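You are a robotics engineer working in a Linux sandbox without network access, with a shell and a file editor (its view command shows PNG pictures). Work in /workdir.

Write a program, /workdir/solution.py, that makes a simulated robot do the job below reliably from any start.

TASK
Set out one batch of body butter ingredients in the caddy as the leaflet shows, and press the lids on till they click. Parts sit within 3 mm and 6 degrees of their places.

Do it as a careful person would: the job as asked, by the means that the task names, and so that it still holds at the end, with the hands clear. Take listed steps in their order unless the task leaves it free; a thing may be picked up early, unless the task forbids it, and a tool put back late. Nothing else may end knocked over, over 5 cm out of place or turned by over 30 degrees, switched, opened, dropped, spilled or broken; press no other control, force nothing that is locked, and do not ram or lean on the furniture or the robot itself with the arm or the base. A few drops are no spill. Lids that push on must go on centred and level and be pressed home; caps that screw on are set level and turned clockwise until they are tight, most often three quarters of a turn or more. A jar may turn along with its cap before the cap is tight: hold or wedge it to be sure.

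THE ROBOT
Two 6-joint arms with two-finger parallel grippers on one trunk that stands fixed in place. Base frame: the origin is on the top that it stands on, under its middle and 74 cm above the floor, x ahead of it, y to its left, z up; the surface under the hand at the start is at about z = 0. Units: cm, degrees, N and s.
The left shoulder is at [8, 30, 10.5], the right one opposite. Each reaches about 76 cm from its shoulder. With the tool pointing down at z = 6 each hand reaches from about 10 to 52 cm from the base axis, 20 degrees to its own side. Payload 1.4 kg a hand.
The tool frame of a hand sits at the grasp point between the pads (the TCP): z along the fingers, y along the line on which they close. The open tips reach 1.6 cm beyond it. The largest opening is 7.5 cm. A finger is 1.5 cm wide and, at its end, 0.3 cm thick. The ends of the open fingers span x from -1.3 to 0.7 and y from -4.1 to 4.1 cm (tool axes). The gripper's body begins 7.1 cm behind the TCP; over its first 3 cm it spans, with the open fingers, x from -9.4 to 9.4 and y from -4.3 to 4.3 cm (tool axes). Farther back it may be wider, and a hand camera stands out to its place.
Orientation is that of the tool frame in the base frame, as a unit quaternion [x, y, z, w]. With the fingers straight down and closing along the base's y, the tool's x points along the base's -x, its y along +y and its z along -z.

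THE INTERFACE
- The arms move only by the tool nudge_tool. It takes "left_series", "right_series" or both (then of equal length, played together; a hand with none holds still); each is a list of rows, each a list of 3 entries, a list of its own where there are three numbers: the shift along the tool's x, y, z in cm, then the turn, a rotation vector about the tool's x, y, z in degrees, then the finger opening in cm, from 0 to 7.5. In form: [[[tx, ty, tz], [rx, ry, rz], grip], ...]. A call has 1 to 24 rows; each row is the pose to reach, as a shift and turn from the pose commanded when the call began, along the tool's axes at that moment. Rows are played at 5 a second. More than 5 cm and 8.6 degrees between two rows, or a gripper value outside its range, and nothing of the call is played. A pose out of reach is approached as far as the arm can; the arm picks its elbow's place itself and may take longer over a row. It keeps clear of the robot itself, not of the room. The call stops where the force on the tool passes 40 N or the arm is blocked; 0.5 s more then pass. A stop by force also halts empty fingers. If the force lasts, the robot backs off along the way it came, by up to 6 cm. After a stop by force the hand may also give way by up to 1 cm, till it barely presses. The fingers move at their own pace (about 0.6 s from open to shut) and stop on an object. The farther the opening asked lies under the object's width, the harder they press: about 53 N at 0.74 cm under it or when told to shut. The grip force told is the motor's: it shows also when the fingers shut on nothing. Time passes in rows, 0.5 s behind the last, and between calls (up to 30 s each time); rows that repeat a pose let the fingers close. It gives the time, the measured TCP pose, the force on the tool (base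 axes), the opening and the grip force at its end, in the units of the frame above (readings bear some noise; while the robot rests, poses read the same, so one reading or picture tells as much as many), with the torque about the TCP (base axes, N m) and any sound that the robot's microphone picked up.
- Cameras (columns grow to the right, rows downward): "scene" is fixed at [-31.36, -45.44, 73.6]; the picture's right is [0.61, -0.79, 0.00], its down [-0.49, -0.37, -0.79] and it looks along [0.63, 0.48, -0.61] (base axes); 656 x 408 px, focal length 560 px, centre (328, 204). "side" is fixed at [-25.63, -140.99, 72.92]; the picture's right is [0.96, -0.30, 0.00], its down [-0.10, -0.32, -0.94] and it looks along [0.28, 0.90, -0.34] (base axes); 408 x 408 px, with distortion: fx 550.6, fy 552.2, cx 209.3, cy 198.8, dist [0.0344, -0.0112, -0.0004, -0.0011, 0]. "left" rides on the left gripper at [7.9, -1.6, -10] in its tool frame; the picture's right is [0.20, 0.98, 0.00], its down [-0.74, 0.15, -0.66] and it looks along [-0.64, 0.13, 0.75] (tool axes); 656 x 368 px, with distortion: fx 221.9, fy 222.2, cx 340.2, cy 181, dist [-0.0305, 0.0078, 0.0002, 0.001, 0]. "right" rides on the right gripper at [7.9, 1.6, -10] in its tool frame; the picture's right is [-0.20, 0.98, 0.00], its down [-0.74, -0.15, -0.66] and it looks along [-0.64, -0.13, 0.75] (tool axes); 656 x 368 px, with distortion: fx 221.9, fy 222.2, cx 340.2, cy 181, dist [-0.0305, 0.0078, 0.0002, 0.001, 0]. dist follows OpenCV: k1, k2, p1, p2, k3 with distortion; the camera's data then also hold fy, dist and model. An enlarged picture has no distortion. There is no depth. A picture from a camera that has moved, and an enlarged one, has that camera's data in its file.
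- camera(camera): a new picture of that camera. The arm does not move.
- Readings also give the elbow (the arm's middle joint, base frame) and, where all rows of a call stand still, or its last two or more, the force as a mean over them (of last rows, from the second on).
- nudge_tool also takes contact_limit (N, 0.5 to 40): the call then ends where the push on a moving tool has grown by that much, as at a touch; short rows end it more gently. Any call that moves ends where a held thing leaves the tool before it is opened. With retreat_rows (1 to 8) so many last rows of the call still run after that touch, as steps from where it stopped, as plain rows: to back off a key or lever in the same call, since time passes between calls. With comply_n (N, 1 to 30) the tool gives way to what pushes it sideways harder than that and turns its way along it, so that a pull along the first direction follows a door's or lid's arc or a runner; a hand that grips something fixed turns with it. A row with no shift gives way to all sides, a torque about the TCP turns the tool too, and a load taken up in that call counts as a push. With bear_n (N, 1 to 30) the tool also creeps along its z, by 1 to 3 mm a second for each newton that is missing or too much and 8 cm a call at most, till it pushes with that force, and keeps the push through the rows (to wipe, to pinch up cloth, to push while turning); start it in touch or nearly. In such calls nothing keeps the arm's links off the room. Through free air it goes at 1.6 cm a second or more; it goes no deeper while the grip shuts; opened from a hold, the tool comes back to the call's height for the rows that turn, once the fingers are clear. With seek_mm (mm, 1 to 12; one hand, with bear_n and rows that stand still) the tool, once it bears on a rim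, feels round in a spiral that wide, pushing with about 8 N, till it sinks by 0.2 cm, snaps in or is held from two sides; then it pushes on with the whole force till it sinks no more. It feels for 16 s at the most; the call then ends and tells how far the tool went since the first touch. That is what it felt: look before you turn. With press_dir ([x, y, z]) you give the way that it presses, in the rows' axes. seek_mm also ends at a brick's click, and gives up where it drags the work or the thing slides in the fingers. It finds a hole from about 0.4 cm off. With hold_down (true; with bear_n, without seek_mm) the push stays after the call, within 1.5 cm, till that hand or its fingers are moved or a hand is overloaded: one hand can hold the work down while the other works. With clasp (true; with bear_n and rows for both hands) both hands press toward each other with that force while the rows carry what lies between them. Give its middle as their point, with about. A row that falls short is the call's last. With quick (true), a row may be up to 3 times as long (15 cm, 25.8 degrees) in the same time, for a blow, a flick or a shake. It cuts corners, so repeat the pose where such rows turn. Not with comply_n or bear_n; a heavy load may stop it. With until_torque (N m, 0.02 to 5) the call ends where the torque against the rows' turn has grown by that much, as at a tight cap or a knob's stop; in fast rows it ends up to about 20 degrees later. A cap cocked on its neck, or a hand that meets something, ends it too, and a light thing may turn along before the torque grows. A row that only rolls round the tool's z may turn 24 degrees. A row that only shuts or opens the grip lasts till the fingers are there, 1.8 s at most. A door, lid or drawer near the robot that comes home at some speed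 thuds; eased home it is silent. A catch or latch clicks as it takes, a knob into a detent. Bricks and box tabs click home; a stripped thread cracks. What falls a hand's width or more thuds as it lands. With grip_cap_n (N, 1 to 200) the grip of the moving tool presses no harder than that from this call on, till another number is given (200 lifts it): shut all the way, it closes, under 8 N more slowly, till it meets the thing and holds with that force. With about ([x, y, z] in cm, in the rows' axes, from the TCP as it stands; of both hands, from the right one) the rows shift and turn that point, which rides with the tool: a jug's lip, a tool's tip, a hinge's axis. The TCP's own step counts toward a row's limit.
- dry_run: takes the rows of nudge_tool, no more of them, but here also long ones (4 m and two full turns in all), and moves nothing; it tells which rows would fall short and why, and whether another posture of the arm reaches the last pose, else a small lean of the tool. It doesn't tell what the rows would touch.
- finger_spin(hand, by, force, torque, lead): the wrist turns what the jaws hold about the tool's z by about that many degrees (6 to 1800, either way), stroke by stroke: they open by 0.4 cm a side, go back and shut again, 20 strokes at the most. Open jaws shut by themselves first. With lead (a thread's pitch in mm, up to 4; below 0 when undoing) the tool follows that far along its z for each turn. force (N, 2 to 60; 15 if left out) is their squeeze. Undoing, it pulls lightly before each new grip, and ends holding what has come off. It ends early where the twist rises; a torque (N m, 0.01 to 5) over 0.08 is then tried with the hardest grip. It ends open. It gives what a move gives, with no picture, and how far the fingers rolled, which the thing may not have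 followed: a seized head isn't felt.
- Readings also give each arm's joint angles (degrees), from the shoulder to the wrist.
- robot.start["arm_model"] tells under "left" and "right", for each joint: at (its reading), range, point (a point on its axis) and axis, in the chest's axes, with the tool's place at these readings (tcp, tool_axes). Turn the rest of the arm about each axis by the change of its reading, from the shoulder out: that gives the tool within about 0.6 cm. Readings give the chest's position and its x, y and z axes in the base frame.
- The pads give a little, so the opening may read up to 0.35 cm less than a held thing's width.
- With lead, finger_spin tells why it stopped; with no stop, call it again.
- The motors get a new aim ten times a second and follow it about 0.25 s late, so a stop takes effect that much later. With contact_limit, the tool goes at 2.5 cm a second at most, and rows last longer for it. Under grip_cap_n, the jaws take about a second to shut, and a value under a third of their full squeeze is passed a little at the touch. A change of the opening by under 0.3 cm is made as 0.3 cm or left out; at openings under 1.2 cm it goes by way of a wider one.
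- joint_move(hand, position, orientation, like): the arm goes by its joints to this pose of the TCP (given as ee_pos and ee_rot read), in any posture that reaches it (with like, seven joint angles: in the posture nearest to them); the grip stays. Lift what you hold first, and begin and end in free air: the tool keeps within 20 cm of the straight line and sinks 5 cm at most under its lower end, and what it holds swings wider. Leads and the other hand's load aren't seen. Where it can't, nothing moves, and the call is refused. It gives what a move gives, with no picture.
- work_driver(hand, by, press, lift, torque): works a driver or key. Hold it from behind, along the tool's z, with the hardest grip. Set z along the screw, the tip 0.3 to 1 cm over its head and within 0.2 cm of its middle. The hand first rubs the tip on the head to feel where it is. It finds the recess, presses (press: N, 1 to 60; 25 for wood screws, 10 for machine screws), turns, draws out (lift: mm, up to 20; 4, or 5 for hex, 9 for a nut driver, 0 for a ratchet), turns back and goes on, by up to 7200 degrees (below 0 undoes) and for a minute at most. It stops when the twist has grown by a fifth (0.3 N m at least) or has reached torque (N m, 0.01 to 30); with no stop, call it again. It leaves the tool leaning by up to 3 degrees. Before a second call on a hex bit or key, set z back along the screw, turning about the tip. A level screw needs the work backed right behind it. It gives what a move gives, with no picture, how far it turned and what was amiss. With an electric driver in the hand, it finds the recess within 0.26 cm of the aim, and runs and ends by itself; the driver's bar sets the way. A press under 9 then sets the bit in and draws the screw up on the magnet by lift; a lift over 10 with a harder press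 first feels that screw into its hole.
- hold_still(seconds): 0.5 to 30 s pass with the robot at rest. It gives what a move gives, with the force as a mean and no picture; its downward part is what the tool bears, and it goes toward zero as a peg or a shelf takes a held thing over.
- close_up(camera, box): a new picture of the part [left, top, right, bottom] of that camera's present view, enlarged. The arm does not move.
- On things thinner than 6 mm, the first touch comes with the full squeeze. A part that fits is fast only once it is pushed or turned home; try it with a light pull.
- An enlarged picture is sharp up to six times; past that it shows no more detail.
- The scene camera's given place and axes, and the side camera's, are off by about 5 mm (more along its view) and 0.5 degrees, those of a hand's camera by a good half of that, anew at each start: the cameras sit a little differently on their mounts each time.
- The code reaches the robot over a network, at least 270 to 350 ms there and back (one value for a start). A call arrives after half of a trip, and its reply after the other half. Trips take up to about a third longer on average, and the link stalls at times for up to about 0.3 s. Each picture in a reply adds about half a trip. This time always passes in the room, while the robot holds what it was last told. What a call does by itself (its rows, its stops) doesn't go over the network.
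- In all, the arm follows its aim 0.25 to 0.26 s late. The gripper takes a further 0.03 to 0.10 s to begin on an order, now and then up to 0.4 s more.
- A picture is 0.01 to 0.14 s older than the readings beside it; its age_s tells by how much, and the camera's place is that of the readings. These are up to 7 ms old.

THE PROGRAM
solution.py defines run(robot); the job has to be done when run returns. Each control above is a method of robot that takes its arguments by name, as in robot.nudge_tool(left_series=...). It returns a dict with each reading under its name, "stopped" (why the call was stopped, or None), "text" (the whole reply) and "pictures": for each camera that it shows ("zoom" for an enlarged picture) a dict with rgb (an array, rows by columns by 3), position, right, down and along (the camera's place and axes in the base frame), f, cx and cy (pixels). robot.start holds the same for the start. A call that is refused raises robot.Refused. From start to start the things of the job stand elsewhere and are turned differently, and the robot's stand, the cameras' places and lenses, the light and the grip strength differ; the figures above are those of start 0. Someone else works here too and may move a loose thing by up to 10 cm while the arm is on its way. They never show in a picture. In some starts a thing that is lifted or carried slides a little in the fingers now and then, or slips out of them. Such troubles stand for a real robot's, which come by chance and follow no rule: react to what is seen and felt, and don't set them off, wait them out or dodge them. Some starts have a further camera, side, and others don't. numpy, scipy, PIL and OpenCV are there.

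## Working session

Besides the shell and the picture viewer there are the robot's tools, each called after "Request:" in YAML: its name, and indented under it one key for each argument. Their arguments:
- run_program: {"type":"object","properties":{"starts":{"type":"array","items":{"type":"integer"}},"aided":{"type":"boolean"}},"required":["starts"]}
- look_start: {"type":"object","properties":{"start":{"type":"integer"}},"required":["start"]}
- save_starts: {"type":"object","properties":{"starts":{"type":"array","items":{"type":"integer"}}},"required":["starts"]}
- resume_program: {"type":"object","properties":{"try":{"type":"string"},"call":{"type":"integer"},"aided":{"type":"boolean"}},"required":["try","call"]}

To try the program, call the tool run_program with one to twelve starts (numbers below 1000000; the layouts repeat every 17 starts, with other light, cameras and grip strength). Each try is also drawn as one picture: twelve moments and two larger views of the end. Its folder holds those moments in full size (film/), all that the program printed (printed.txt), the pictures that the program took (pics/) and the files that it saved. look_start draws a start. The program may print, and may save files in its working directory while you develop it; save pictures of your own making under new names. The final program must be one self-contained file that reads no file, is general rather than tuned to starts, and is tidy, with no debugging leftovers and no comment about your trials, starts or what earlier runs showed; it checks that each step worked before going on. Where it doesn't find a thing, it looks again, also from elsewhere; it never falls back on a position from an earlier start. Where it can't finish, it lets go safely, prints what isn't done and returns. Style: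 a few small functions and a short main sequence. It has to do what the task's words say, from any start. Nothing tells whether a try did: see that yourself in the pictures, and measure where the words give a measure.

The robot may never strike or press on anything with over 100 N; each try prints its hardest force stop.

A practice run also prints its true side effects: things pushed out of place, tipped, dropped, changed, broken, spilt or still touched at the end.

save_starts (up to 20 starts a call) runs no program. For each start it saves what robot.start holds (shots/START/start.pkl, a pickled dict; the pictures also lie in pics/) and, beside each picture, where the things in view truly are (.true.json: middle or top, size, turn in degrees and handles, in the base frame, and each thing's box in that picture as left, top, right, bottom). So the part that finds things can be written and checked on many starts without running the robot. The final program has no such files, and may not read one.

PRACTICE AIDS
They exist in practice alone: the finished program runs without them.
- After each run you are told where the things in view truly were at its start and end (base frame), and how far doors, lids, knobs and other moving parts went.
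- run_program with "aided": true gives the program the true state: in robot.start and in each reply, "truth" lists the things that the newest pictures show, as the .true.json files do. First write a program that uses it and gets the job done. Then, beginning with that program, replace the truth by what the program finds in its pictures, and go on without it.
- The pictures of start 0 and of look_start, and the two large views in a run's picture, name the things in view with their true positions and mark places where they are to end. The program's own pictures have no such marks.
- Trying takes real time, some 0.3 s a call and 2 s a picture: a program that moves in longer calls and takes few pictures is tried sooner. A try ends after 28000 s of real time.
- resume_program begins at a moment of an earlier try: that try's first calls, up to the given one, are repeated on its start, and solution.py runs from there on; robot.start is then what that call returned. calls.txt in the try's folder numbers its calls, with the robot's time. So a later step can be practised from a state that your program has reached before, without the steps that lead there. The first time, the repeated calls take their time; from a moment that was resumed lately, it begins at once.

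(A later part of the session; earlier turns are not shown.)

```bash
cd /workdir/dev; cat src/a_geom.py src/b_arm.py src/c_view.py
```

```text
import re
from collections import namedtuple
from contextlib import contextmanager, suppress
from functools import cached_property, lru_cache
from itertools import chain, product
from operator import attrgetter

import cv2
import numpy as np
from scipy.ndimage import distance_transform_edt, gaussian_filter1d
from scipy.optimize import least_squares, linear_sum_assignment
from scipy.spatial.transform import Rotation

UP = np.array([0.0, 0.0, 1.0])
DOWN = np.diag([-1.0, 1.0, -1.0])
RING = np.array([(np.cos(a), np.sin(a), 0) for a in np.radians(np.arange(0, 360, 30))])


def unit(v):
    return v / np.maximum(np.linalg.norm(v, axis=-1, keepdims=True), 1e-9)


def turn(vector):
    return cv2.Rodrigues(np.asarray(vector, float))[0]


def turn_of(R):
    return Rotation.from_matrix(R).as_rotvec()


def yaw_of(T):
    return np.arctan2(T[1, 0], T[0, 0])


def pose(place=(0, 0, 0), R=np.eye(3)):
    T = np.eye(4)
    T[:3, :3], T[:3, 3] = R, place
    return T


def carry(T, points):
    return np.asarray(points, float) @ T[:3, :3].T + T[:3, 3]


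def standing(place, axis=UP):
    """A round thing's pose from its middle and axis."""
    normal = np.cross(UP, axis) + [1e-6, 0, 0]
    return pose(place, turn(unit(normal) * np.arctan2(np.linalg.norm(normal), axis[2])))


def angle(a, b):
    """Degrees between two unit vectors."""
    return np.degrees(np.arccos(np.clip(a @ b, -1, 1)))


def distance(a, b):
    return np.linalg.norm(a[:3, 3] - b[:3, 3])


def twist(a, b):
    """Radians between two poses."""
    return np.linalg.norm(turn_of(a[:3, :3].T @ b[:3, :3]))


def above(tool, rise):
    """The tool so far out in the direction nearest to straight up that runs along the pads."""
    return pose(rise * unit(UP - tool[2, 1] * tool[:3, 1])) @ tool


def nudged(T, x):
    """T shifted by x[:3] and turned about its own origin by x[3:], in the outer axes."""
    return pose(T[:3, 3] + x[:3], turn(x[3:6]) @ T[:3, :3])


class Chain:
    """The kinematics of one arm: a turn, three parallel bends, a sideways bend and a roll."""

    def __init__(self, start, side):
        model = start["arm_model"][side]
        points = np.array(model["point"]) + start["chest position"]
        shoulder, elbow, wrist = points[[1, 3, 4]]
        tool = pose(np.add(model["tcp"], start["chest position"]), np.array(model["tool_axes"]).T)
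        cross = points[6] + np.dot(points[5] - points[6], model["axis"][6]) * np.array(model["axis"][6])
        self.base = np.r_[points[0, :2], shoulder[2]]
        self.links = np.linalg.norm([shoulder - self.base, elbow - shoulder, wrist - elbow, cross - wrist], axis=1)
        self.crook = np.arccos(unit(elbow - shoulder) @ unit(wrist - elbow)) - np.radians(model["at"][3])
        self.cross = carry(np.linalg.inv(tool), cross) * [1, 0, 1]
        self.limits = np.radians(np.array(model["range"])[[0, 1, 3, 4, 5, 6]].T)

    def forward(self, q):
        slopes = np.array([np.pi / 2, q[1], q[1] + q[2] + self.crook, q[1] + q[2] + q[3]])
        out, up = self.links @ np.sin(slopes), self.links @ np.cos(slopes)
        R = turn(q[0] * UP) @ turn([0, slopes[3] - np.pi, 0]) @ turn([q[4] - np.pi / 2, 0, 0]) @ turn(q[5] * UP) @ DOWN
        return pose(self.base + [out * np.cos(q[0]), out * np.sin(q[0]), up] - R @ self.cross, R)

    def inverse(self, T):
        x, y, up = carry(T, self.cross) - self.base
        swing = np.arctan2(y, x)
        R = turn(-swing * UP) @ T[:3, :3] @ DOWN
        pitch, side, roll = np.arctan2(R[0, 2], R[2, 2]), -np.arcsin(R[1, 2]), np.arctan2(R[1, 0], R[1, 1])
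        offset, upper, fore, last = self.links
        out, up = np.hypot(x, y) - offset + last * np.sin(pitch), up + last * np.cos(pitch)
        bend = np.arccos(np.clip((out ** 2 + up ** 2 - upper ** 2 - fore ** 2) / (2 * upper * fore), -1, 1))
        shoulder = np.arctan2(out, up) - np.arctan2(fore * np.sin(bend), upper + fore * np.cos(bend))
        elbow = bend - self.crook
        return np.array([swing, shoulder, elbow, pitch + np.pi - shoulder - elbow, side + np.pi / 2, roll])
PLAY = np.radians([0.21, 0.45, 0.48, 0.32, 0.3, 0.3])  # how far a joint trails its command
STICK = np.array([1.5, 12, 12, 6, 6, 6])  # lead taken up for each unit of motion after a reversal
OPEN = 7.5


class Trouble(Exception):
    """A step has not worked."""


def check(condition, complaint):
    if not condition:
        raise Trouble(complaint)


class Arm:
    """Moves one arm. Poses are true ones: the readings, corrected by the arm's calibration."""

    def __init__(self, robot, side):
        self.robot, self.side = robot, side
        self.chain = Chain(robot.start, side)
        self.offsets, self.shift, self.gain = np.zeros(6), np.zeros(3), np.ones(3)
        self.lag, self.grip, self.load, self.clicks = np.zeros(6), OPEN, None, 0
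        self.read(robot.start)
        self.lens = lens = robot.start["pictures"][side]
        axes = Rotation.from_matrix(np.array([lens["right"], lens["down"], lens["along"]]).T).as_matrix()
        self.camera = np.linalg.inv(self.reading) @ pose(lens["position"], axes)

    def read(self, reply):
        R = Rotation.from_quat(reply[self.side + "_ee_rot"]).as_matrix()
        self.reading = pose(reply[self.side + "_ee_pos"], R)
        self.q = self.chain.inverse(self.reading)
        self.opening = reply[self.side + "_opening"]
        self.clicks += bool(re.search("heard:.*(snap|click)", reply.get("text", "")))

    def forward(self, q):
        return pose(self.shift) @ self.chain.forward(q + self.offsets)

    def inverse(self, T):
        return self.chain.inverse(pose(-self.shift) @ T) - self.offsets

    @property
    def tool(self):
        return self.forward(self.q)

    def nudge(self, steps, **options):
        """One call through these poses in the tool's axes; False if it was stopped."""
        rows = [[step[:3, 3].tolist(), np.degrees(turn_of(step[:3, :3])).tolist(), float(self.grip)] for step in steps]
        try:
            reply = self.robot.nudge_tool(**{self.side + "_series": rows}, **options)
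        except self.robot.Refused:
            return False
        self.read(reply)
        return not reply["stopped"]

    def play(self, joints, **options):
        """One call through these joint readings, each joint led by its play; False if it did not get there."""
        origin = np.linalg.inv(self.chain.forward(self.q + self.lag))
        steps, lag, last = [], self.lag, self.q
        for q in joints:
            lag, last = np.clip(lag + STICK * (q - last), -PLAY, PLAY), q
            steps.append(origin @ self.chain.forward(q + lag))
        went_on = self.nudge(steps, **options)
        self.lag = np.clip(lag + (last - self.q) * (np.abs(lag) < PLAY), -PLAY, PLAY) * went_on
        return went_on and distance(self.chain.forward(last), self.reading) < 1.5

    def follow(self, corners, pace=3.5, **options):
        """Goes through these joint readings at so many cm a row."""
        way = np.vstack([np.linspace(a, b, 12) for a, b in zip([self.q, *corners], corners)])
        poses = [self.chain.forward(q) for q in way]
        rows = np.cumsum([0] + [max(distance(a, b) / pace, twist(a, b) / 0.11) + 1e-6 for a, b in zip(poses, poses[1:])])
        at = np.linspace(0, rows[-1], int(rows[-1]) + 2)[1:]
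        joints = np.array([np.interp(at, rows, column) for column in way.T]).T
        return all(self.play([*part, part[-1]], **options) for part in np.array_split(joints, len(joints) // 23 + 1))

    def line(self, tool, pace=2.0, **options):
        """Goes straight to the tool pose."""
        now = self.tool
        change = np.r_[tool[:3, 3] - now[:3, 3], turn_of(tool[:3, :3] @ now[:3, :3].T)]
        return self.follow([self.inverse(nudged(now, share * change)) for share in (0.25, 0.5, 0.75, 1)], pace, **options)

    def settle(self, tool, within):
        """Comes that near the tool pose with the joints' play taken up, so that it can go straight down from there."""
        q = self.inverse(tool)
        back = np.copysign(0.011, q - self.inverse(above(tool, -1)))
        self.follow([q + back], 1)
        for _ in range(4):
            self.play([q + share * back for share in (1, 1, 0.5, 0, 0)])
            if distance(self.tool, tool) < within:
                break

    def fingers(self, opening, **options):
        self.grip = opening
        self.nudge([pose()] * 2, **options)

    def bear(self, force):
        """Pushes along the fingers with that force for a few seconds, and draws back till the soft joints have let off."""
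        height = self.tool[2, 3]
        self.nudge([pose()] * 16, bear_n=force)
        for _ in range(5):
            self.nudge([pose(-back * UP) for back in (0.7, 1.4, 2, 2)])
            if self.tool[2, 3] > height + 1:
                break

    def snap(self, box=(0, 0, 656, 368)):
        return self.robot.close_up(camera=self.side, box=[int(b) for b in box])["pictures"]["zoom"], self.q, self.opening

    def view(self, picture, q, opening):
        view = View(picture, self.forward(q) @ self.camera, self.gain)
        for piece in hand_pieces(opening):
            view.hide(carry(self.forward(q), piece))
        return view

    def look(self, point=None, radius=4.0):
        """The whole view, or an enlarged one of that much around a point."""
        if point is None:
            return self.view(*self.snap())
        whole = View(self.lens, self.tool @ self.camera)
        half = np.clip(radius * whole.scale(point) * np.array([1.3, 1]), [40, 31], [239, 184])
        middle = np.clip(whole.project(point), half, [656, 368] - half)
        return self.view(*self.snap(np.r_[middle - half, middle + half]))
def hand_pieces(opening):
    """The corners of the fingers and of the gripper's body at their two ends, in the tool's axes."""
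    def end(corners, ys):
        return [(x, y, z) for x, z in corners for y in ys]

    h = opening / 2
    fingers = [[end([(-0.6, 1.6), (0.7, 1.6)], (s * h, s * (h + 0.3))), end([(-9.4, -5.5), (0.7, -6)], (s * h, s * (h + 2.5)))] for s in (-1, 1)]
    return np.array(fingers + [[end([(-9.4, z), (0.7, z)], (-4.6, 4.6)) for z in (-6, -9)]])


class View:
    """A picture and the pose of its camera. What the hand hides reads as NaN."""

    def __init__(self, picture, T, gain=1.0):
        self.rgb, self.T = (picture["rgb"] * gain).astype(np.float32), T
        self.f, self.centre = picture["f"], np.array([picture["cx"], picture["cy"]])

    def hide(self, points):
        mask = np.zeros(self.rgb.shape[:2], np.uint8)
        hull = cv2.convexHull(np.clip(self.project(points.reshape(-1, 3)), -2e4, 2e4).astype(np.int32))
        cv2.fillConvexPoly(mask, hull, 1)
        cv2.polylines(mask, [hull], True, 1, int(0.024 * self.f))
        self.rgb[mask > 0] = np.nan

    @cached_property
    def edges(self):
        """For each pixel the distance to the nearest edge, and that edge's doubled direction times its clearness."""
        smooth = cv2.GaussianBlur(np.sqrt(self.rgb) * 16, (5, 5), 0.8)
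        dx, dy = (np.nan_to_num(cv2.Sobel(smooth, -1, *order)) for order in ((1, 0), (0, 1)))
        lines = cv2.Canny(dx.astype(np.int16), dy.astype(np.int16), 12, 20, L2gradient=True)
        distance, nearest = distance_transform_edt(lines == 0, return_indices=True)
        doubled = (((dy - 1j * dx) ** 2).sum(2) / ((dx ** 2 + dy ** 2).sum(2) + 900))[tuple(nearest)]
        return np.dstack([distance + 0 * smooth[..., 0], doubled.real, doubled.imag]).astype(np.float32)

    def project(self, points):
        local = (np.asarray(points, float) - self.T[:3, 3]) @ self.T[:3, :3]
        return local[..., :2] / np.maximum(local[..., 2:], 0.01) * self.f + self.centre

    def ray(self, uv):
        return np.r_[(uv - self.centre) / self.f, 1] @ self.T[:3, :3].T

    def scale(self, point):
        """Pixels to the centimetre at that point."""
        return self.f / np.maximum(1.0, (point - self.T[:3, 3]) @ self.T[:3, 2])

    def worth(self, points):
        """How well the points show, from 0 to 1."""
        return np.isfinite(self.colours(points)[:, 0]) * np.clip(2.5 - np.linalg.norm(points - self.T[:3, 3], axis=1) / 22, 0, 1)

    def colours(self, points):
        return sample(self.rgb, self.project(points))

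    def across(self, points, tangents):
        """Where points of an outline show, and the direction across the outline there."""
        uv = self.project(points)
        along = unit(self.project(points + 0.01 * tangents) - uv)
        return uv, along[..., ::-1] * [-1, 1]


def sample(image, uv):
    grid = np.resize(np.clip(uv, -9, 9999).astype(np.float32), (uv.size // 256 + 1, 128, 2))
    values = cv2.remap(image, grid, None, cv2.INTER_LINEAR, borderValue=(np.nan,) * 4)
    return values.reshape(-1, 3)[:uv.size // 2].reshape(*uv.shape[:-1], 3)


def nearest_edges(view, uv, normals, signs, reach):
    """Offsets in pixels to the best edge across each outline point, and the edges' strengths."""
    blur = max(0.7, reach / 5)
    steps = np.arange(-24, 25) * (reach + 3 * blur) / 24
    profiles = sample(view.rgb, uv[:, None] + normals[:, None] * steps[:, None])
    profiles = gaussian_filter1d(profiles, 0.5 * blur / (steps[1] - steps[0]), axis=1, order=1, truncate=3) * blur / (steps[1] - steps[0])
    strength = np.where(signs[:, None] == 0, np.linalg.norm(profiles, axis=2) / 1.7, signs[:, None] * profiles.mean(2))
    seen = np.isfinite(strength[:, np.abs(steps) <= reach / 2]).all(1)
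    strength = np.nan_to_num(strength)
    peaks = (strength >= np.roll(strength, 1, 1)) & (strength >= np.roll(strength, -1, 1)) & (np.abs(steps) <= reach)
    best = np.clip((np.sqrt(np.maximum(strength, 0)) * peaks * np.exp(-0.7 * (steps / reach) ** 2)).argmax(1), 1, 47)
    a, b, c = (strength[np.arange(len(uv)), best + k] for k in (-1, 0, 1))
    offsets = steps[best] + (steps[1] - steps[0]) * np.clip((a - c) / np.minimum(2 * (a - 2 * b + c), -1e-6), -1, 1)
    return offsets, np.where(seen, b * (best > 1), np.nan)


def fit(view, outline, T, spread, reaches):
    """Refines the pose T of a thing till its outline lies on the picture's edges.

    spread: how far T may be off (cm and radians); reaches: how far edges are sought, round by round (cm).
    Gives the pose, the share of the visible outline that fits, and the share that is visible.
    """
    x, spread = np.zeros(6), np.repeat(spread, 6 // len(spread))
    for reach in reaches:
        now = nudged(T, x)
        points, tangents, signs = outline(carry(np.linalg.inv(now), view.T[:3, 3]))
        uv, normals = view.across(carry(now, points), tangents @ now[:3, :3].T)
        reach = max(1.5, reach * view.scale(now[:3, 3]))
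        offsets, strength = nearest_edges(view, uv, normals, signs, reach)
        clear = np.nan_to_num(strength) ** 2 / (np.nan_to_num(strength) ** 2 + 9)
        slopes = np.array([((view.project(carry(nudged(T, x + d), points)) - uv) * normals).sum(1) for d in 1e-4 * np.eye(6)]).T / 1e-4
        step, noise = np.zeros(6), max(0.4, reach / 6)
        for width in noise * np.array([6, 4, 2, 1.5, 1, 1]):
            weights = clear / (1 + ((offsets - slopes @ step) / width) ** 2) ** 2 / (2 * noise) ** 2
            step = np.linalg.solve((slopes.T * weights) @ slopes + np.diag(spread ** -2.0), slopes.T @ (weights * offsets) - x / spread ** 2)
        x = x + step
    seen = np.isfinite(strength)
    fits = clear * (np.abs(offsets - slopes @ step) < 2 * noise)
    return nudged(T, x), fits.sum() / max(1, seen.sum()), seen.mean()


LABELS = [(u - 3.53, u + 3.53, -1.63, 0.63) for u in (-8.2, 0, 8.2)] + [(u - 2.92, u + 2.92, -4.975, -3.435) for u in (-4.4, 4.4)]
CADDY, CADDY_TOP = (-12.8, 12.8, -7.0, 7.0), 3.5
BOARD, BOARD_TOP = (-16.0, 16.0, -33.0, 33.0), 1.0
STEP = 0.4  # of the maps in which flat things are sought
GRID = np.stack(np.meshgrid(np.arange(-10, 75, STEP), np.arange(-75, 95, STEP), indexing="ij"), -1)


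def rectangles(boxes, sign, spacing):
    """The outline of flat rectangles, for fit."""
    points, tangents = [], []
    for u0, u1, v0, v1 in boxes:
        corners = np.array([(u0, v0, 0), (u1, v0, 0), (u1, v1, 0), (u0, v1, 0)])
        for a, b in zip(corners, np.roll(corners, -1, 0)):
            row = np.linspace(a, b, int(np.linalg.norm(b - a) / spacing) + 3)[1:-1]
            points.extend(row)
            tangents.extend([unit(b - a)] * len(row))
    return np.array(points), np.array(tangents), np.full(len(points), sign)


def inside(boxes, xy, T=pose(), margin=0.0):
    """Whether the places lie in any of the boxes, which are given in the axes of the level pose T."""
    u, v = np.moveaxis((xy - T[:2, 3]) @ T[:2, :2], -1, 0)
    return np.any([(u > a - margin) & (u < b + margin) & (v > c - margin) & (v < d + margin) for a, b, c, d in boxes], 0)


def ground(view, height):
    """The view's colours on the map's grid at that height, as far as it sees well."""
    points = np.dstack([GRID, np.full(GRID.shape[:2], height)])
    near = np.linalg.norm(points - view.T[:3, 3], axis=2, keepdims=True) < 70
    return np.where(near, view.colours(points), np.nan)


def match(values, height, pattern, radius, yaws):
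    """The best score and pose of a flat pattern in a map, at one of the turns given in degrees."""
    values = np.nan_to_num(values).astype(np.float32)
    span = np.arange(-int(radius / STEP), int(radius / STEP) + 1) * STEP
    around, best = np.stack(np.meshgrid(span, span, indexing="ij"), -1), (-np.inf, None)
    for yaw in np.radians(yaws):
        kernel = pattern(around @ turn(yaw * UP)[:2, :2]).astype(np.float32)
        scores = cv2.filter2D(values, -1, kernel / np.abs(kernel).sum(), borderType=cv2.BORDER_CONSTANT)
        at = np.unravel_index(scores.argmax(), scores.shape)
        if scores[at] > best[0]:
            best = scores[at], pose([*GRID[at], height], turn(yaw * UP))
    return best


def greenness(rgb):
    return np.clip((rgb[..., 1] / (rgb[..., 0] + 1) - 1.12) * 12, -1, 1)


def label_or_wood(rgb):
    wood = np.clip((rgb[..., 0] / (rgb[..., 1] + 5) - 1.1) * 8, 0, 1)
    return np.clip((rgb.min(-1) - 140) / 50, 0, 1) - wood


def caddy_outline(eye):
    return CADDY_OUTLINE


CADDY_OUTLINE = rectangles(LABELS, -1, 0.5)


def levelled(caddy):
    return pose([*caddy[:2, 3], CADDY_TOP], turn(yaw_of(caddy) * UP))


def find_caddy(view, like=None):
    """The caddy's pose, or None; like is a pose with about the right turn. The camera may be tipped."""
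    def pattern(uv):
        return 3.0 * inside(LABELS, uv) - inside([CADDY], uv)

    yaws = np.arange(0, 360, 5) if like is None else np.degrees(yaw_of(like)) + np.arange(-10, 11, 5)
    T, found = view.T, []
    for pitch in np.radians([-6, -3, 0, 3, 6]):
        view.T = nudged(T, np.r_[0, 0, 0, pitch * unit(np.cross(T[:3, 2], UP))])
        score, caddy = match(label_or_wood(ground(view, CADDY_TOP)), CADDY_TOP, pattern, 15, yaws)
        found.append((score, T @ np.linalg.inv(view.T) @ caddy))
    view.T = T
    caddy, share, seen = fit(view, caddy_outline, max(found, key=lambda f: f[0])[1], (3, 0.1), (1, 0.7, 0.5, 0.3, 0.15, 0.1))
    return caddy if share > 0.88 and seen > 0.65 else None


def find_board_and_leaflet(views):
    """The poses of the green board and of the leaflet's foot, from the middle colours of all views."""
    maps = np.sort([ground(view, 0.7) for view in views], 0)
    middle = np.take_along_axis(maps, np.isfinite(maps).sum(0, keepdims=True) // 2 % len(views), 0)[0]
    board = match(greenness(middle), 0, lambda uv: 2.0 * inside([BOARD], uv) - inside([BOARD], uv, margin=3), 41, range(-90, 90, 2))[1]
    white = np.clip(middle.min(2) - 150, -30, 30)
    white[inside([BOARD], GRID, board)] = -30
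    foot, around = [(0, 2.5, -21, 21), (0, 6, -21, -18), (0, 6, 18, 21)], [(-2.5, 0, -21, 21), (0, 6, -24, -21), (0, 6, 21, 24)]
    return board, match(white, 0, lambda uv: 1.0 * inside(foot, uv) - inside(around, uv), 25, range(-40, 41, 2))[1]
```

```bash
cd /workdir/dev; cat src/d_calib.py src/e_room.py src/f_parts.py
```

```text
def balance_colours(arm, pictures):
    """Sets the camera's gains so that the board shows its usual green."""
    pixels = np.concatenate([p["rgb"][::4, ::4].reshape(-1, 3) for p in pictures]).astype(float)
    green = pixels[(pixels[:, 1] > 1.12 * pixels[:, 0]) & (pixels[:, 1] > pixels[:, 2]) & (pixels[:, 1] > 70)]
    if len(green) > 100:
        arm.gain = np.array([116, 145, 133]) / np.median(green, 0)


def calibrate_camera(arm, pictures):
    """Finds where the camera truly sits from the open fingertips, which stay dark in all pictures."""
    view, A, b = View(pictures[0], arm.camera), np.zeros((3, 3)), np.zeros(3)
    bright = cv2.resize(np.sort([p["rgb"].max(2) for p in pictures], 0)[-3], None, fx=4, fy=4, interpolation=cv2.INTER_CUBIC)
    for tip in np.array([(0.7, -3.9, 1.6), (0.7, 3.9, 1.6)]):
        size = int(6.5 * view.scale(tip))
        u, v = ((view.project(tip) + 0.5) * 4).astype(int) - size
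        window = bright[v:v + 2 * size, u:u + 2 * size]
        blobs = cv2.connectedComponents(np.uint8(window < np.percentile(window, [1, 45]).mean()))[1]
        rows, cols = np.nonzero(blobs == blobs.flat[window.argmin()])
        apex = np.array([u + cols[rows <= rows.min() + size / 16].mean(), v + rows.min()])
        ray = unit(view.ray((apex + 0.5) / 4 - 0.5))
        A, b = A + np.eye(3) - np.outer(ray, ray), b + tip - ray * (ray @ tip)
    arm.camera[:3, 3] = np.linalg.solve(A, b)


def calibrate_arms(arms, sightings, caddy):
    """Fits the arms' joint offsets and the level caddy's pose to sightings (arm, q, caddy in the camera's axes)."""
    def apply(x):
        for arm, (offsets, slip) in zip(arms, [(x[k:k + 6], x[k + 6:k + 9]) for k in (3, 12)]):
            rest = arm.chain.inverse(pose(arm.chain.base + [34, 0, 1.5], DOWN))
            arm.offsets = offsets.copy()
            arm.shift = (arm.chain.forward(rest) - arm.chain.forward(rest + offsets))[:3, 3] + slip
        return pose([x[0], x[1], CADDY_TOP], turn(x[2] * UP))

    def errors(x):
        back = np.linalg.inv(apply(x))
        gaps = [back @ arm.forward(q) @ arm.camera @ seen for arm, q, seen in sightings]
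        spread = np.tile([0.015, 0.012, 0.012, 0.08, 0.05, 0.06, 0.5, 0.5, 0.5], 2)
        return np.concatenate([np.r_[gap[:3, 3] / 0.2, turn_of(gap[:3, :3]) / 0.007] for gap in gaps] + [x[3:] / spread])

    result = least_squares(errors, np.r_[caddy[:2, 3], yaw_of(caddy), np.zeros(18)], loss="soft_l1")
    return apply(result.x)
def solid(T, height, radius=0.0, half=(0, 0), margin=0.0):
    """An upright cylinder or box on the pose T, grown all round by the margin."""
    return np.r_[np.linalg.inv(T)[:3].ravel(), height, radius, half, margin]


def clearance(solids, balls):
    """The least gap between any of the solids and any of the balls (x, y, z, radius)."""
    frames, sizes = solids[:, :12].reshape(-1, 3, 4), solids[:, 12:, None]
    local = frames[:, :, :3] @ balls[:, :3].T + frames[:, :, 3:]
    side = np.linalg.norm(np.maximum(np.abs(local[:, :2]) - sizes[:, 2:4], 0), axis=1) - sizes[:, 1]
    up = np.maximum(-local[:, 2], local[:, 2] - sizes[:, 0])
    return (np.hypot(np.maximum(side, 0), np.maximum(up, 0)) - sizes[:, 4] - balls[:, 3]).min()


def carry_balls(T, balls):
    return np.c_[carry(T, balls[:, :3]), balls[:, 3]]


def hand_balls(arm, opening):
    """Balls that cover the hand with a margin, in the tool's axes."""
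    balls = [(*(a + share * (b - a)), 0.2 + 0.3 * share) for finger in hand_pieces(opening)[:2] for a, b in zip(*finger)
             for share in (0, 0.1, 0.2, 0.35, 0.5, 0.75, 1)]
    balls += [(x, y, -7.4, 1.9) for x in (-8, -4.4, -0.8) for y in (-3.2, 0, 3.2)]
    balls += [(-4.4, 0, z, 3.8) for z in (-11, -14, -17)]
    lens = arm.camera[:3, 3]
    return np.array(balls + [(2, lens[1] / 3, -10.5, 1.7), (5, lens[1] * 2 / 3, -11, 1.7), (*(lens + [0.3, 0, -0.8]), 2.3)])


def guard_balls(arm, opening):
    """The hand as coarsely as the robot takes it when it keeps clear of itself."""
    h, y = opening / 2, arm.camera[1, 3]
    half = np.array([(0.1, h + 1.3, 1.1, 1), (0.3, h + 1.4, -2.6, 1.2), (-3.9, h + 2.2, -1.9, 0.7), (-0.5, 5, -6, 2.3), (-7.2, 4.2, -7, 3.2)])
    return np.vstack([half, half * [1, -1, 1, 1], (8.8, 1.25 * y, -11.2, 1.9), (5.3, y / 2, -11.6, 1.6), (-6.4, 0, -13, 3.9)])


def wrist_balls(arm, q, tool):
    """Balls that cover the wrist's motors."""
    wrist = pose(carry(tool, arm.chain.cross), turn(q[0] * UP) @ turn([0, q[1:4].sum() - np.pi, 0]))
    return carry_balls(wrist, np.array([(6.5, 0, 0.3, 4.5), (5, 0, 5, 4.0), (0, 0, 7.4, 5.0)]))


def arm_solids(arm, q):
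    """An arm's foot, shoulder and upper arm, with the margin that the robot keeps."""
    shoulder = pose(arm.chain.base, turn(q[0] * UP)) @ pose([arm.chain.links[0], 0, 0], turn([0, q[1], 0]))
    return [solid(pose([*arm.chain.base[:2], 4.4]), 0, 0, (1.3, 8), 2.6), solid(shoulder @ pose([-0.6, 0, 0.6]), 0, margin=5.15),
            solid(shoulder @ pose([0.6, 0, 2]), 24, 0, (0.65, 1.4), 2.1)]


TRUNK = [solid(pose(), 3.2, margin=4.7), solid(pose(), 8.4, margin=3), solid(pose([0, 0, 8], turn([0, -0.33, 0])), 60, margin=2)]

# Heights count from a part's middle. hold: where the pads take it. Its edges show as rings (radius, height,
# and the way that the hiding end face looks: 1 up, -1 down, 0 for glass) and as walls (radius, from, to).
Shape = namedtuple("Shape", "radius height hold squeeze lean rings walls")
POT = Shape(2.3, 3.8, 1.0, 20, 60, ((2.3, 1.9, 0), (2.06, 1.9, 0), (2.3, -1.53, 0), (2.3, -1.78, -1)), ((2.3, -1.8, 1.9),))
DISC = Shape(1.8, 1.5, 0.75, 5, 30, ((1.79, 0.65, 1), (1.79, -0.65, -1)), ((1.79, -0.65, 0.65),))
LID = Shape(2.6, 1.3, 0.5, 30, 40, ((2.6, 0.65, 1), (2.6, -0.57, -1)), ((2.6, -0.6, 0.65),))
VIAL = Shape(1.45, 7.0, 0.3, 20, 60, ((1.0, 3.5, 1), (1.07, 1.7, -1), (1.45, -3.35, -1)), ((1.08, 1.7, 3.5), (1.45, -3.4, 0.5)))
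Kind = namedtuple("Kind", "shape colour stock")
KINDS = {"pot": Kind(POT, None, 3), "lid": Kind(LID, (158, 163, 170), 3),
         "beeswax": Kind(DISC, (200, 141, 66), 1), "shea butter": Kind(DISC, (229, 215, 88), 2),
         "coconut oil": Kind(DISC, (228, 232, 229), 2), "cocoa butter": Kind(DISC, (102, 74, 58), 2),
         "lavender": Kind(VIAL, (42, 53, 92), 1), "tea tree": Kind(VIAL, (38, 67, 46), 1), "clove": Kind(VIAL, (51, 48, 38), 1)}


def lacks(kind, parts):
    return sum(part.kind == kind for part in parts) < KINDS[kind].stock


class Part:
    """A round thing. Its pose T has the origin in its middle and z along its axis."""

    def __init__(self, kind, T, score=1.0):
        self.kind, self.shape, self.T, self.score = kind, KINDS[kind].shape, T, score

    @property
    def middle(self):
        return self.T[:3, 3]

    def rims(self):
        return carry(self.T, np.vstack([self.shape.radius * RING + end * self.shape.height * UP for end in (-0.5, 0.5)]))

    def moved(self, T):
        return Part(self.kind, T @ self.T, self.score)

    def solid(self):
        return solid(self.T @ pose(-self.shape.height / 2 * UP), self.shape.height, self.shape.radius + 0.2)

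    def balls(self):
        reach = max(0, self.shape.height / 2 - 0.7)
        return np.array([(0, 0, z, self.shape.radius + 0.3) for z in (-reach, 0, reach)])

    def touches(self, other):
        return clearance(self.solid()[None], carry_balls(other.T, other.balls())) < -1.0


class Room:
    """What is known of the bench. Seated parts have their poses in the caddy's axes."""

    def __init__(self, arms, caddy, board, leaflet):
        self.arms, self.caddy, self.board, self.leaflet = arms, caddy, board, leaflet
        self.loose, self.seated, self.clicked, self.failures, self.unsure = [], [], [], [], None

    def other(self, arm):
        return self.arms[arm is self.arms[0]]

    def note_clicks(self, part):
        """Puts the clicks heard since the last call down to this part."""
        for arm in self.arms:
            if arm.clicks and part.shape is LID:
                self.clicked.append(part)
            arm.clicks = 0

    def failed_at(self, part):
        """The plans that have gone wrong with a part at this place."""
        return [plan for plan in self.failures if distance(plan.part.T, part.T) < 2]

    def floor(self, xy):
        """The height of what things stand on there."""
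        return np.where(inside([CADDY], xy, self.caddy), CADDY_TOP, BOARD_TOP * inside([BOARD], xy, self.board))

    def under(self, goal):
        """What is seated at the goal's well already, from the bottom up."""
        return [part for part in self.seated if np.linalg.norm(part.middle[:2] - goal.middle[:2]) < 1]

    def grounded(self, part):
        """The part, raised as far as it seems to be sunk into the top under it."""
        rims = part.rims()
        floor = np.minimum(BOARD_TOP, self.floor(rims[:, :2] + 0.6 * unit(part.middle[:2] - rims[:, :2])))
        return part.moved(pose(max(0, (floor - rims[:, 2]).max()) * UP))

    def settled(self, part):
        """The part as it comes to rest when it is let go."""
        return part if part.T[2, 2] < 0.7 else self.grounded(Part(part.kind, pose(part.middle * [1, 1, 0])))

    def tops(self):
        return np.array([solid(pose(-5 * UP), 5, 200), solid(self.board, BOARD_TOP, 0, BOARD[1::2]),
                         solid(self.caddy @ pose(-2.5 * UP), 2.5, 0, CADDY[1::2])])

    def things(self, but=()):
        """The leaflet and the parts, as solids."""
        parts = [part for part in self.loose if part not in but] + [part.moved(self.caddy) for part in self.seated if part not in but]
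        leaflet = solid(self.leaflet @ pose(R=turn([0, 0.6, 0])) @ pose([3.5, 0, 0]), 33, 0, (3, 22))
        return np.array([leaflet] + [part.solid() for part in parts])


class Space:
    """The room that one hand has, with the fingers so wide and some parts left out, while the other arm is parked."""

    def __init__(self, room, arm, opening, but=(), load=None):
        other = room.other(arm)
        parked = mirrored(other, PARKED)
        self.arm, self.balls, self.guard = arm, hand_balls(arm, opening), guard_balls(arm, opening)
        if load:
            self.balls = np.vstack([self.balls, carry_balls(load.T, load.balls())])
        self.tops, self.things = room.tops(), room.things(but)
        self.body = np.array([*TRUNK, *arm_solids(other, parked), solid(other.forward(parked) @ pose([-2, 0, -28]), 30, 11)])

    def own_gap(self, q):
        """How far the hand is from the rest of the robot."""
        tool = self.arm.chain.forward(q)
        hand = carry_balls(tool, self.guard)
        return min(clearance(np.array(arm_solids(self.arm, q)), hand), clearance(self.body, np.vstack([hand, wrist_balls(self.arm, q, tool)])))

    def gap(self, q):
        """How far the hand is from the robot and the things."""
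        tool = self.arm.forward(q)
        return min(self.own_gap(q), clearance(self.things, np.vstack([carry_balls(tool, self.balls), wrist_balls(self.arm, q, tool)])))

    def headroom(self, tool):
        """How far the hand is from the bench, the board and the caddy."""
        return clearance(self.tops, carry_balls(tool, self.balls))

    def lowest(self, q):
        return (carry(self.arm.forward(q), self.balls[:, :3])[:, 2] - self.balls[:, 3]).min()
RANDOM = np.random.default_rng(0)
CHANCE = 0.15  # the share of an outline that meets edges where there is no such thing


@lru_cache
def curves(shape, count):
    """Radius, height, angle (a multiple of the grazing one, plus a rest) and face of the points of an outline."""
    s, one = np.linspace(-1, 1, count), np.ones(count)
    rings = [(r * one, z * one, *arc) for r, z, face in shape.rings for arc in ((s, 0 * s, 0 * s), (-s, np.pi * (1 + s), face * one))]
    walls = [(r * one, np.linspace(z0, z1, count), side * one, 0 * s, 0 * s) for r, z0, z1 in shape.walls for side in (-1, 1)]
    return np.array(rings + walls, np.float32).transpose(1, 0, 2)


def outlines(view, shape, middles, axes, count):
    """For many poses, the curves of the shape's outline as complex pixels, and which of the curves show."""
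    r, z, grazing, rest, face = curves(shape, count)
    middles, axes = ((v @ view.T[:3, :3]).astype(np.float32) for v in (middles - view.T[:3, 3], axes))
    above = -(middles * axes).sum(1, keepdims=True)
    front = -middles - above * axes
    around = np.arccos(np.minimum(1, r[:, :1] / np.linalg.norm(front, axis=1)[:, None, None])) * grazing + rest
    frames = np.array([middles, unit(front), np.cross(axes, unit(front)), axes]).transpose(2, 0, 1)[..., None, None]
    cos, sin = r * np.cos(around), r * np.sin(around)
    x, y, depth = (middle + cos * ahead + sin * aside + z * axis for middle, ahead, aside, axis in frames)
    return (x + 1j * y) * (view.f / np.maximum(depth, 1)) + complex(*view.centre), face[:, 0] * (above - z[:, 0]) >= 0


def agreement(view, shape, middles, axes, blur, count):
    """For many poses, the share of the outline that lies along edges; blur is what counts as near, in cm."""
    uv, shows = outlines(view, shape, middles, axes, count)
    along, uv = uv[..., 2:] - uv[..., :-2] + 1e-6, uv[..., 1:-1]
    distance, cos, sin = np.moveaxis(sample(view.edges, np.stack([uv.real, uv.imag], 3)), 3, 0)
    doubled, near = along / along.conj(), np.maximum(1, blur * view.scale(middles))[:, None, None]
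    value = np.maximum(0, cos * doubled.real + sin * doubled.imag) ** 2 / (1 + (distance / near) ** 2)
    length = np.abs(along) * shows[..., None]
    rareness = 1 - (doubled.conj() * np.average(doubled, (1, 2), length, keepdims=True)).real  # straight lines count less
    return np.average(np.nan_to_num(value, nan=CHANCE), (1, 2), length * rareness)


def evolve(views, shape, T, spread, blurs, size, count):
    """Searches round the pose T; spread is that of the shift and of the axis, in T's axes. Gives score and pose."""
    tries = np.vstack([np.zeros(5), RANDOM.normal(size=(4 * size, 5))])
    for blur in blurs:
        shifts, axes = tries[:, :3] * spread[:3], unit(np.c_[tries[:, 3:] * spread[3:], np.ones(len(tries))])
        scores = np.mean([agreement(view, shape, carry(T, shifts), axes @ T[:3, :3].T, blur, count) for view in views], 0)
        order = np.argsort(0.004 * (tries ** 2).sum(1) - scores)[:size // 4]
        a, b, c = tries[RANDOM.choice(order, (3, size))]
        tries = np.vstack([tries[order], a + 0.6 * (b - c) + 0.1 * blur * RANDOM.normal(size=a.shape)])
    return scores[order[0]], T @ standing(shifts[order[0]], axes[order[0]])


def locate(view, shape, T, spread, trust):
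    """Score and pose of a thing in an enlarged view. A pose well away from T must score better by trust."""
    spreads = [np.minimum(spread, [0.1, 0.1, 0.1, 0.02, 0.02])] + 4 * [spread]
    near, *far = (evolve([view], shape, T, some, np.geomspace(0.3, 0.025, 22), 120, 14) for some in spreads)
    return max(near, *far, key=lambda found: found[0] + trust * (found is near))


def colour_of(views, shape, T):
    """The colour of a vial's glass below and above its label, or of another part's top."""
    colours = []
    for view in views:
        front = RING[np.argsort(RING @ carry(np.linalg.inv(T), view.T[:3, 3]))[-4:]]
        points = [1.4 * front + z * UP for z in (-2.8, -2.3, 0.5)] if shape is VIAL else [r * RING + shape.height / 2 * UP for r in (0.5, 1.1)]
        colours.extend(view.colours(carry(T, np.vstack(points))))
    return np.ma.median(np.ma.masked_invalid(colours), 0).filled(0)


def kind_of(views, shape, T):
    """How oddly coloured the thing is for the likeliest kind of that shape, and that kind."""
    if shape is POT:
        return 0, "pot"
    seen = np.log(colour_of(views, shape, T) + 5)
    gaps = {kind: seen - np.log(np.add(colour, 5)) for kind, (its, colour, _) in KINDS.items() if its is shape}
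    return min((np.hypot(np.std(gap) / 0.06, np.mean(gap) / 0.3), kind) for kind, gap in gaps.items())


def rests(room, shape, fallen):
    """Sets of middles and axes in which the shape can rest: upright or tipped over the board's edge, and lying.

    What has fallen may also be on the caddy or stand on its edge.
    """
    grid = GRID[::2, ::2]
    floor = room.floor(grid)
    reach = np.min([np.linalg.norm(grid - arm.chain.base[:2], axis=2) for arm in room.arms], 0)
    free = (reach < 62) & (grid[..., 0] > 0) & (fallen | (floor < CADDY_TOP)) & ~inside([(-shape.radius, 99, -21, 21)], grid, room.leaflet)
    slope = np.dstack(np.gradient(cv2.GaussianBlur(np.minimum(floor, BOARD_TOP), (0, 0), 1.3)))
    edge = free & (np.linalg.norm(slope, axis=2) > 0.025)
    places, level = np.dstack([grid, floor])[free], np.zeros((free.sum(), 3))
    tipped = np.c_[grid[edge], np.full(edge.sum(), 0.75)], unit(np.c_[-unit(slope[edge]), np.full(edge.sum(), shape.radius / 0.85)])
    yield np.vstack([places, tipped[0]]) + shape.height / 2 * UP, np.vstack([level + UP, tipped[1]])
    if fallen or shape.height > shape.radius:
        yield np.vstack([places + shape.radius * UP] * len(RING)), np.vstack([level + heading for heading in RING])


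def likely_poses(views, shape, middles, axes):
    """Those of the given poses that agree best with the views, well apart."""
    total, seen = np.zeros((2, len(middles)))
    for view in views:
        worth = view.worth(middles)
        which = np.nonzero(worth)[0]
        for some in (which[k:k + 4000] for k in range(0, len(which), 4000)):
            total[some] += worth[some] * agreement(view, shape, middles[some], axes[some], 0.4, 6)
        seen += worth
    scores = (total + CHANCE / 2) / (seen + 0.5)
    for _ in range(20):
        best = scores.argmax()
        if scores[best] > 0.22:
            yield standing(middles[best], axes[best])
        scores[np.linalg.norm(middles[:, :2] - middles[best, :2], axis=1) < 2.5] = 0


def candidates(room, views, shape, fallen):
    """What looks like a part of that shape in these views."""
    for T in (T for poses in rests(room, shape, fallen) for T in likely_poses(views, shape, *poses)):
        worth = np.array([view.worth(carry(T, 2.5 * np.vstack([np.eye(3), -np.eye(3)]))).mean() for view in views])
        near = [views[k] for k in np.argsort(-worth)[:6] if worth[k] > worth.max() / 3]
        score, T = evolve(near, shape, T, (0.4, 0.4, 0.3, 0.15, 0.15), np.geomspace(0.3, 0.1, 12), 80, 8)
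        odd, kind = kind_of(near[:4], shape, T)
        yield Part(kind, T, score - 0.05 * max(0, odd - 1.5) - 0.15 / len(near) - 0.07 * fallen)


def sift(room, found, least):
    """The seated parts and those of the found ones that are to be believed; faint ones only make up the stock."""
    known = [part.moved(room.caddy) for part in room.seated]
    for part in sorted(found, key=lambda part: 0.05 * len(room.failed_at(part)) - part.score):
        if part.score > (least if lacks(part.kind, known) else 0.35) and not any(part.touches(other) for other in known):
            known.append(room.grounded(part))
    return known


def find_parts(room, views):
    """The loose parts that these views show."""
    found = [part for shape in (POT, LID, DISC, VIAL) for part in candidates(room, views, shape, False)]
    clear = sift(room, found, 0.32)
    for shape in {KINDS[kind].shape for kind in KINDS if lacks(kind, clear)}:
        found.extend(candidates(room, views, shape, True))
    return sift(room, found, 0.235)[len(room.seated):]
```

```bash
cd /workdir/dev; cat src/g_plan.py src/h_survey.py
```

```text
RISE = 4.0  # the straight way down to a grasp or a seat
TRAVEL = 10.0  # the height that the hand and its load keep on their way
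READY = np.radians([0, -15, 105, 76, 90, 0])
RIM = 2.5  # of a seated pot, over the caddy's top
DETOUR = 12.0  # the cost from which a part is rather put down and taken anew
Stance = namedtuple("Stance", "cost tool")
Plan = namedtuple("Plan", "cost arm lean held part goal spot", defaults=[None] * 6)
NO_STANCE, NO_PLAN = Stance(np.inf, None), Plan(np.inf)
cost_of = attrgetter("cost")


def slack(arm, T):
    """Degrees that the joints have left at the tool pose T; below zero where it is out of reach."""
    q = np.array([arm.inverse(T), arm.chain.inverse(T)])
    stretch = (q[:, 2].min() + arm.chain.crook) / 2 - 0.1
    return np.degrees(min(stretch, np.min(q - arm.chain.limits[0]), np.min(arm.chain.limits[1] - q)))


def held_at(height, lean, short=0.0):
    """A part's pose in the tool's axes: the pads at that height, so far short of its axis, and leaning to it by so many degrees."""
    R = turn([0, -np.radians(lean), 0]) @ DOWN
    return np.linalg.inv(pose([-short * np.sign(lean), 0, height] - 0.9 * R[:, 2], R))


def stance(space, held, T, like=None):
    """The best tool pose that has the held part at T, of all turns about its axis; like is an earlier choice to keep to."""
    arm, best, ease = space.arm, NO_STANCE, 0 if like is None else 0.3
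    for yaw in np.radians(np.arange(0, 360, 10)):
        tool = T @ pose(R=turn(yaw * UP)) @ np.linalg.inv(held)
        spare = -1 if tool[2, 2] > -0.45 or slack(arm, tool) < 1 else min(slack(arm, tool), slack(arm, above(tool, RISE)))
        if spare < 2 - 3 * ease:
            continue
        q = arm.inverse(tool)
        cost = 6 / spare + q[5] ** 2 * 0.3 + (q[4] - np.pi / 2) ** 2 + 6 * tool[2, 1] ** 2 + 2 * (1 + tool[2, 2])
        cost += 0 if like is None else 6 * twist(tool, like)
        if cost > best.cost or space.headroom(tool) < -0.15:
            continue
        gap = ease + min(space.gap(arm.inverse(above(tool, rise))) for rise in (0, RISE / 2, RISE))
        if gap > 0 and cost + 0.5 / (gap + 0.15) < best.cost:
            best = Stance(cost + 0.5 / (gap + 0.15), tool)
    return best


def mouth(goal):
    """How far above its seat a part is when its foot enters the well or meets the pot's rim."""
    return goal.shape.height / 2 + RIM * (goal.shape in (DISC, LID)) - goal.middle[2]


def drop(goal):
    """How far above its seat a part is let go."""
    return max(0, mouth(goal) - 0.55) if goal.shape is DISC else 0


def take_stance(room, arm, held, part, like=None):
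    return stance(Space(room, arm, 2 * part.shape.radius + 1.6, [part]), held, part.T, like)


def seat_stance(room, arm, held, goal, leaving=None, like=None):
    space = Space(room, arm, 2 * goal.shape.radius + 1.0, [leaving, *room.under(goal)])
    return stance(space, held, room.caddy @ pose(drop(goal) * UP) @ goal.T, like)


def spot_stance(room, arm, held, spot, leaving=None):
    return stance(Space(room, arm, 2 * spot.shape.radius + 1.0, [leaving]), held, pose(0.4 * UP) @ spot.T)


def press_stance(room, goal):
    """The arm and the tool pose that have the shut fingertips most upright on the middle of the part."""
    ways = [(arm, lean, stance(Space(room, arm, 0, room.under(goal)), held_at(goal.shape.height / 2 + 0.7, lean), room.caddy @ goal.T))
            for arm in room.arms for lean in range(0, 35, 5)]
    arm, _, best = min(ways, key=lambda way: way[2].cost + way[1] / 10)
    return arm, best.tool


def grips(room, part):
    """The ways to take the part, best first. Shallow grips come in where room is tight; what has failed before costs more."""
    found, failed = [], room.failed_at(part)
    arms = [arm for arm in room.arms if np.linalg.norm(part.middle - arm.chain.base) < 66]
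    for short, step in ((0, 10), (0.5, 5), (0.9, 5)):
        for arm, lean in product(arms, range(-90, 91, step)):
            held, doubt = held_at(part.shape.hold, lean, short), 2 * short + 20 * max(0, 0.35 - part.score)
            doubt += sum(1 + 3 * (old.arm is arm and old.lean == lean) for old in failed)
            found.append(Plan(take_stance(room, arm, held, part).cost + doubt, arm, lean, held, part))
        if any(grip.cost < 4 for grip in found):
            break
    return sorted((grip for grip in found if grip.cost < np.inf), key=cost_of)


def direct_plan(room, ways, goal):
    """The best of the ways to take a part that brings it to the goal in that one grip."""
    best = NO_PLAN
    for grip in ways:
        if grip.part.kind == goal.kind and abs(grip.lean) <= goal.shape.lean and grip.cost + 0.5 < best.cost:
            hard_to_see = goal.shape is VIAL and not -15 < grip.lean < 45
            cost = grip.cost + seat_stance(room, grip.arm, grip.held, goal, grip.part).cost + DETOUR * hard_to_see
            best = min(best, grip._replace(cost=cost, goal=goal), key=cost_of)
    return best


def free_spots(room, part):
    """Poses on the board, roomy and near ones first, in which the part can be let go: upright, tipped a little, or lying."""
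    places = carry(room.board, [(u, v, BOARD_TOP) for u in range(-10, 11, 5) for v in range(-27, 28, 6)])
    others = np.vstack([room.tops()[2:], room.things([part])])
    gaps = np.array([clearance(others, np.array([(x, y, 2.5, part.shape.radius)])) for x, y, _ in places])
    order = [k for k in np.argsort(np.linalg.norm(places - part.middle, axis=1) / 10 - np.minimum(gaps, 6)) if gaps[k] > 2.5]
    for tilt in [0] + ([] if part.T[2, 2] > 0.99 else [np.pi / 2] if part.shape is VIAL else [0.5, np.pi / 2]):
        for k, heading in product(order, np.radians(np.arange(0, 360, 45 if tilt else 360))):
            yield room.grounded(Part(part.kind, standing(places[k], turn(heading * UP) @ turn([0, tilt, 0]) @ UP)))


def relay_plan(room, ways, goal):
    """The best way to bring a part to a free spot from which a new grip takes it to the goal."""
    def by_way_of(grip, spot):
        return grip._replace(cost=grip.cost + spot_stance(room, grip.arm, grip.held, spot, grip.part).cost, spot=spot)

    found = []
    for spot in free_spots(room, ways[0].part):
        plan = min((by_way_of(grip, spot) for grip in ways), key=cost_of)
        if plan.cost < np.inf:
            found.append(plan._replace(cost=plan.cost + direct_plan(room, grips(room, room.settled(spot)), goal).cost))
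        if sum(plan.cost < np.inf for plan in found) >= 8:
            break
    return min(found, key=cost_of, default=NO_PLAN)


def next_plan(room, goals):
    """Shares the loose parts out among the goals, and gives the easiest of these moves."""
    ways = [grips(room, part) for part in room.loose if any(part.kind == goal.kind for goal in goals)]
    pairs = [[(direct_plan(room, way, goal), way, goal) for way in ways if way] for goal in goals]
    costs = np.array([[min(plan.cost, DETOUR + way[0].cost + 99 * (way[0].part.kind != goal.kind)) for plan, way, goal in row] for row in pairs])
    for row, column in sorted(zip(*linear_sum_assignment(costs)), key=lambda at: costs[at]):
        plan, way, goal = pairs[row][column]
        if plan.cost > costs[row, column] < 99:
            plan = min(plan, relay_plan(room, way, goal), key=cost_of)
        if plan.cost < np.inf:
            return plan
    return NO_PLAN


def lifted(space, q, height):
    """Joints that have the hand at that height: further out where the arm is in its own way, leaning where its reach asks."""
    arm, outward = space.arm, np.array([np.cos(q[0]), np.sin(q[0]), 0])
    rise, room_needed = max(0, height - space.lowest(q)), min(1, space.own_gap(q))
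    for out, lean in product((0, 3, 6, 9), np.radians(np.arange(0, 60, 3))):
        T = nudged(arm.forward(q), np.r_[rise * UP + out * outward, lean * np.cross(outward, UP)])
        if slack(arm, T) > 1 and all(space.own_gap(step) > room_needed - 0.01 for step in np.linspace(arm.inverse(T), q, 4)[:3]):
            return arm.inverse(T)
    return np.clip(q - [0, rise / 45, 0, 0, 0, 0], *arm.chain.limits)


def way_over(space, q):
    """The least gap and the corners of the roomiest way up and across till the tool is over its pose at q."""
    best = (-np.inf, None)
    for extra in (0, 3, 7):
        first, last = (lifted(space, end, TRAVEL + extra) for end in (space.arm.q, q))
        drawn_in = np.r_[(first[0] + last[0]) / 2, READY[1:]]
        for corners in ([first, last], [first, drawn_in, last]):
            gap = min(space.gap(step) for a, b in zip(corners, corners[1:]) for step in np.linspace(a, b, 12))
            if gap > best[0] + 0.2:
                best = gap, corners
            if best[0] > 0.95:
                return best
    return best
# Joint angles of the left arm from which it sees the bench; the right arm's are mirrored.
LOOKOUTS = np.radians([(10, 15, 78, 82, 90, 0), (40, -20, 113, 78, 90, 0), (0, -20, 113, 78, 90, 0), (-35, 18, 74, 82, 90, 0),
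                       (-50, -20, 113, 78, 90, 0), (-55, -15, 108, 82, 95, 80), (-60, -20, 113, 80, 85, -90), (15, -15, 108, 82, 85, -80)])
PARKED = np.radians([45, -30, 120, 78, 90, 0])


def mirrored(arm, q):
    return q if arm.side == "left" else q * [-1, 1, 1, 1, -1, -1] + [0, 0, 0, 0, np.pi, 0]


def pictures_all_round(arm, scatter):
    shots, arm.grip = [], OPEN
    for q in LOOKOUTS:
        arm.follow([mirrored(arm, q) + scatter * RANDOM.uniform(-1, 1, 6) * [1, 0, 0, 0, 1, 3]])
        shots.append(arm.snap())
    arm.follow([mirrored(arm, PARKED)])
    return shots


def first_survey(arms):
    """Calibrates both arms against the caddy; gives the room as they see it, or None if the caddy does not show."""
    sightings, caddy = [], None
    for scatter in (0, 0.06, 0.12):
        shots = {arm: pictures_all_round(arm, scatter) for arm in arms}
        for arm in arms:
            balance_colours(arm, [shot[0] for shot in shots[arm]])
            calibrate_camera(arm, [shot[0] for shot in shots[arm]])
            for shot in shots[arm][3:] + shots[arm][:3]:
                view = arm.view(*shot)
                if (found := find_caddy(view, caddy)) is not None:
                    caddy = found
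                    sightings.append((arm, shot[1], np.linalg.inv(view.T) @ found))
        if all(any(sighting[0] is arm for sighting in sightings) for arm in arms):
            break
    if caddy is None:
        return None
    caddy = calibrate_arms(arms, sightings, caddy)
    views = [arm.view(*shot) for arm in arms for shot in shots[arm]]
    room = Room(arms, caddy, *find_board_and_leaflet(views))
    room.loose = find_parts(room, views)
    return room


def survey_again(room):
    """Looks for the caddy and the loose parts anew, from somewhat different places."""
    views = [arm.view(*shot) for arm in room.arms for shot in pictures_all_round(arm, 0.06)]
    caddies = [caddy for view in views for caddy in [find_caddy(view, room.caddy)] if caddy is not None]
    if caddies:
        room.caddy = levelled(np.median(caddies, 0))
    room.loose = find_parts(room, views)
```

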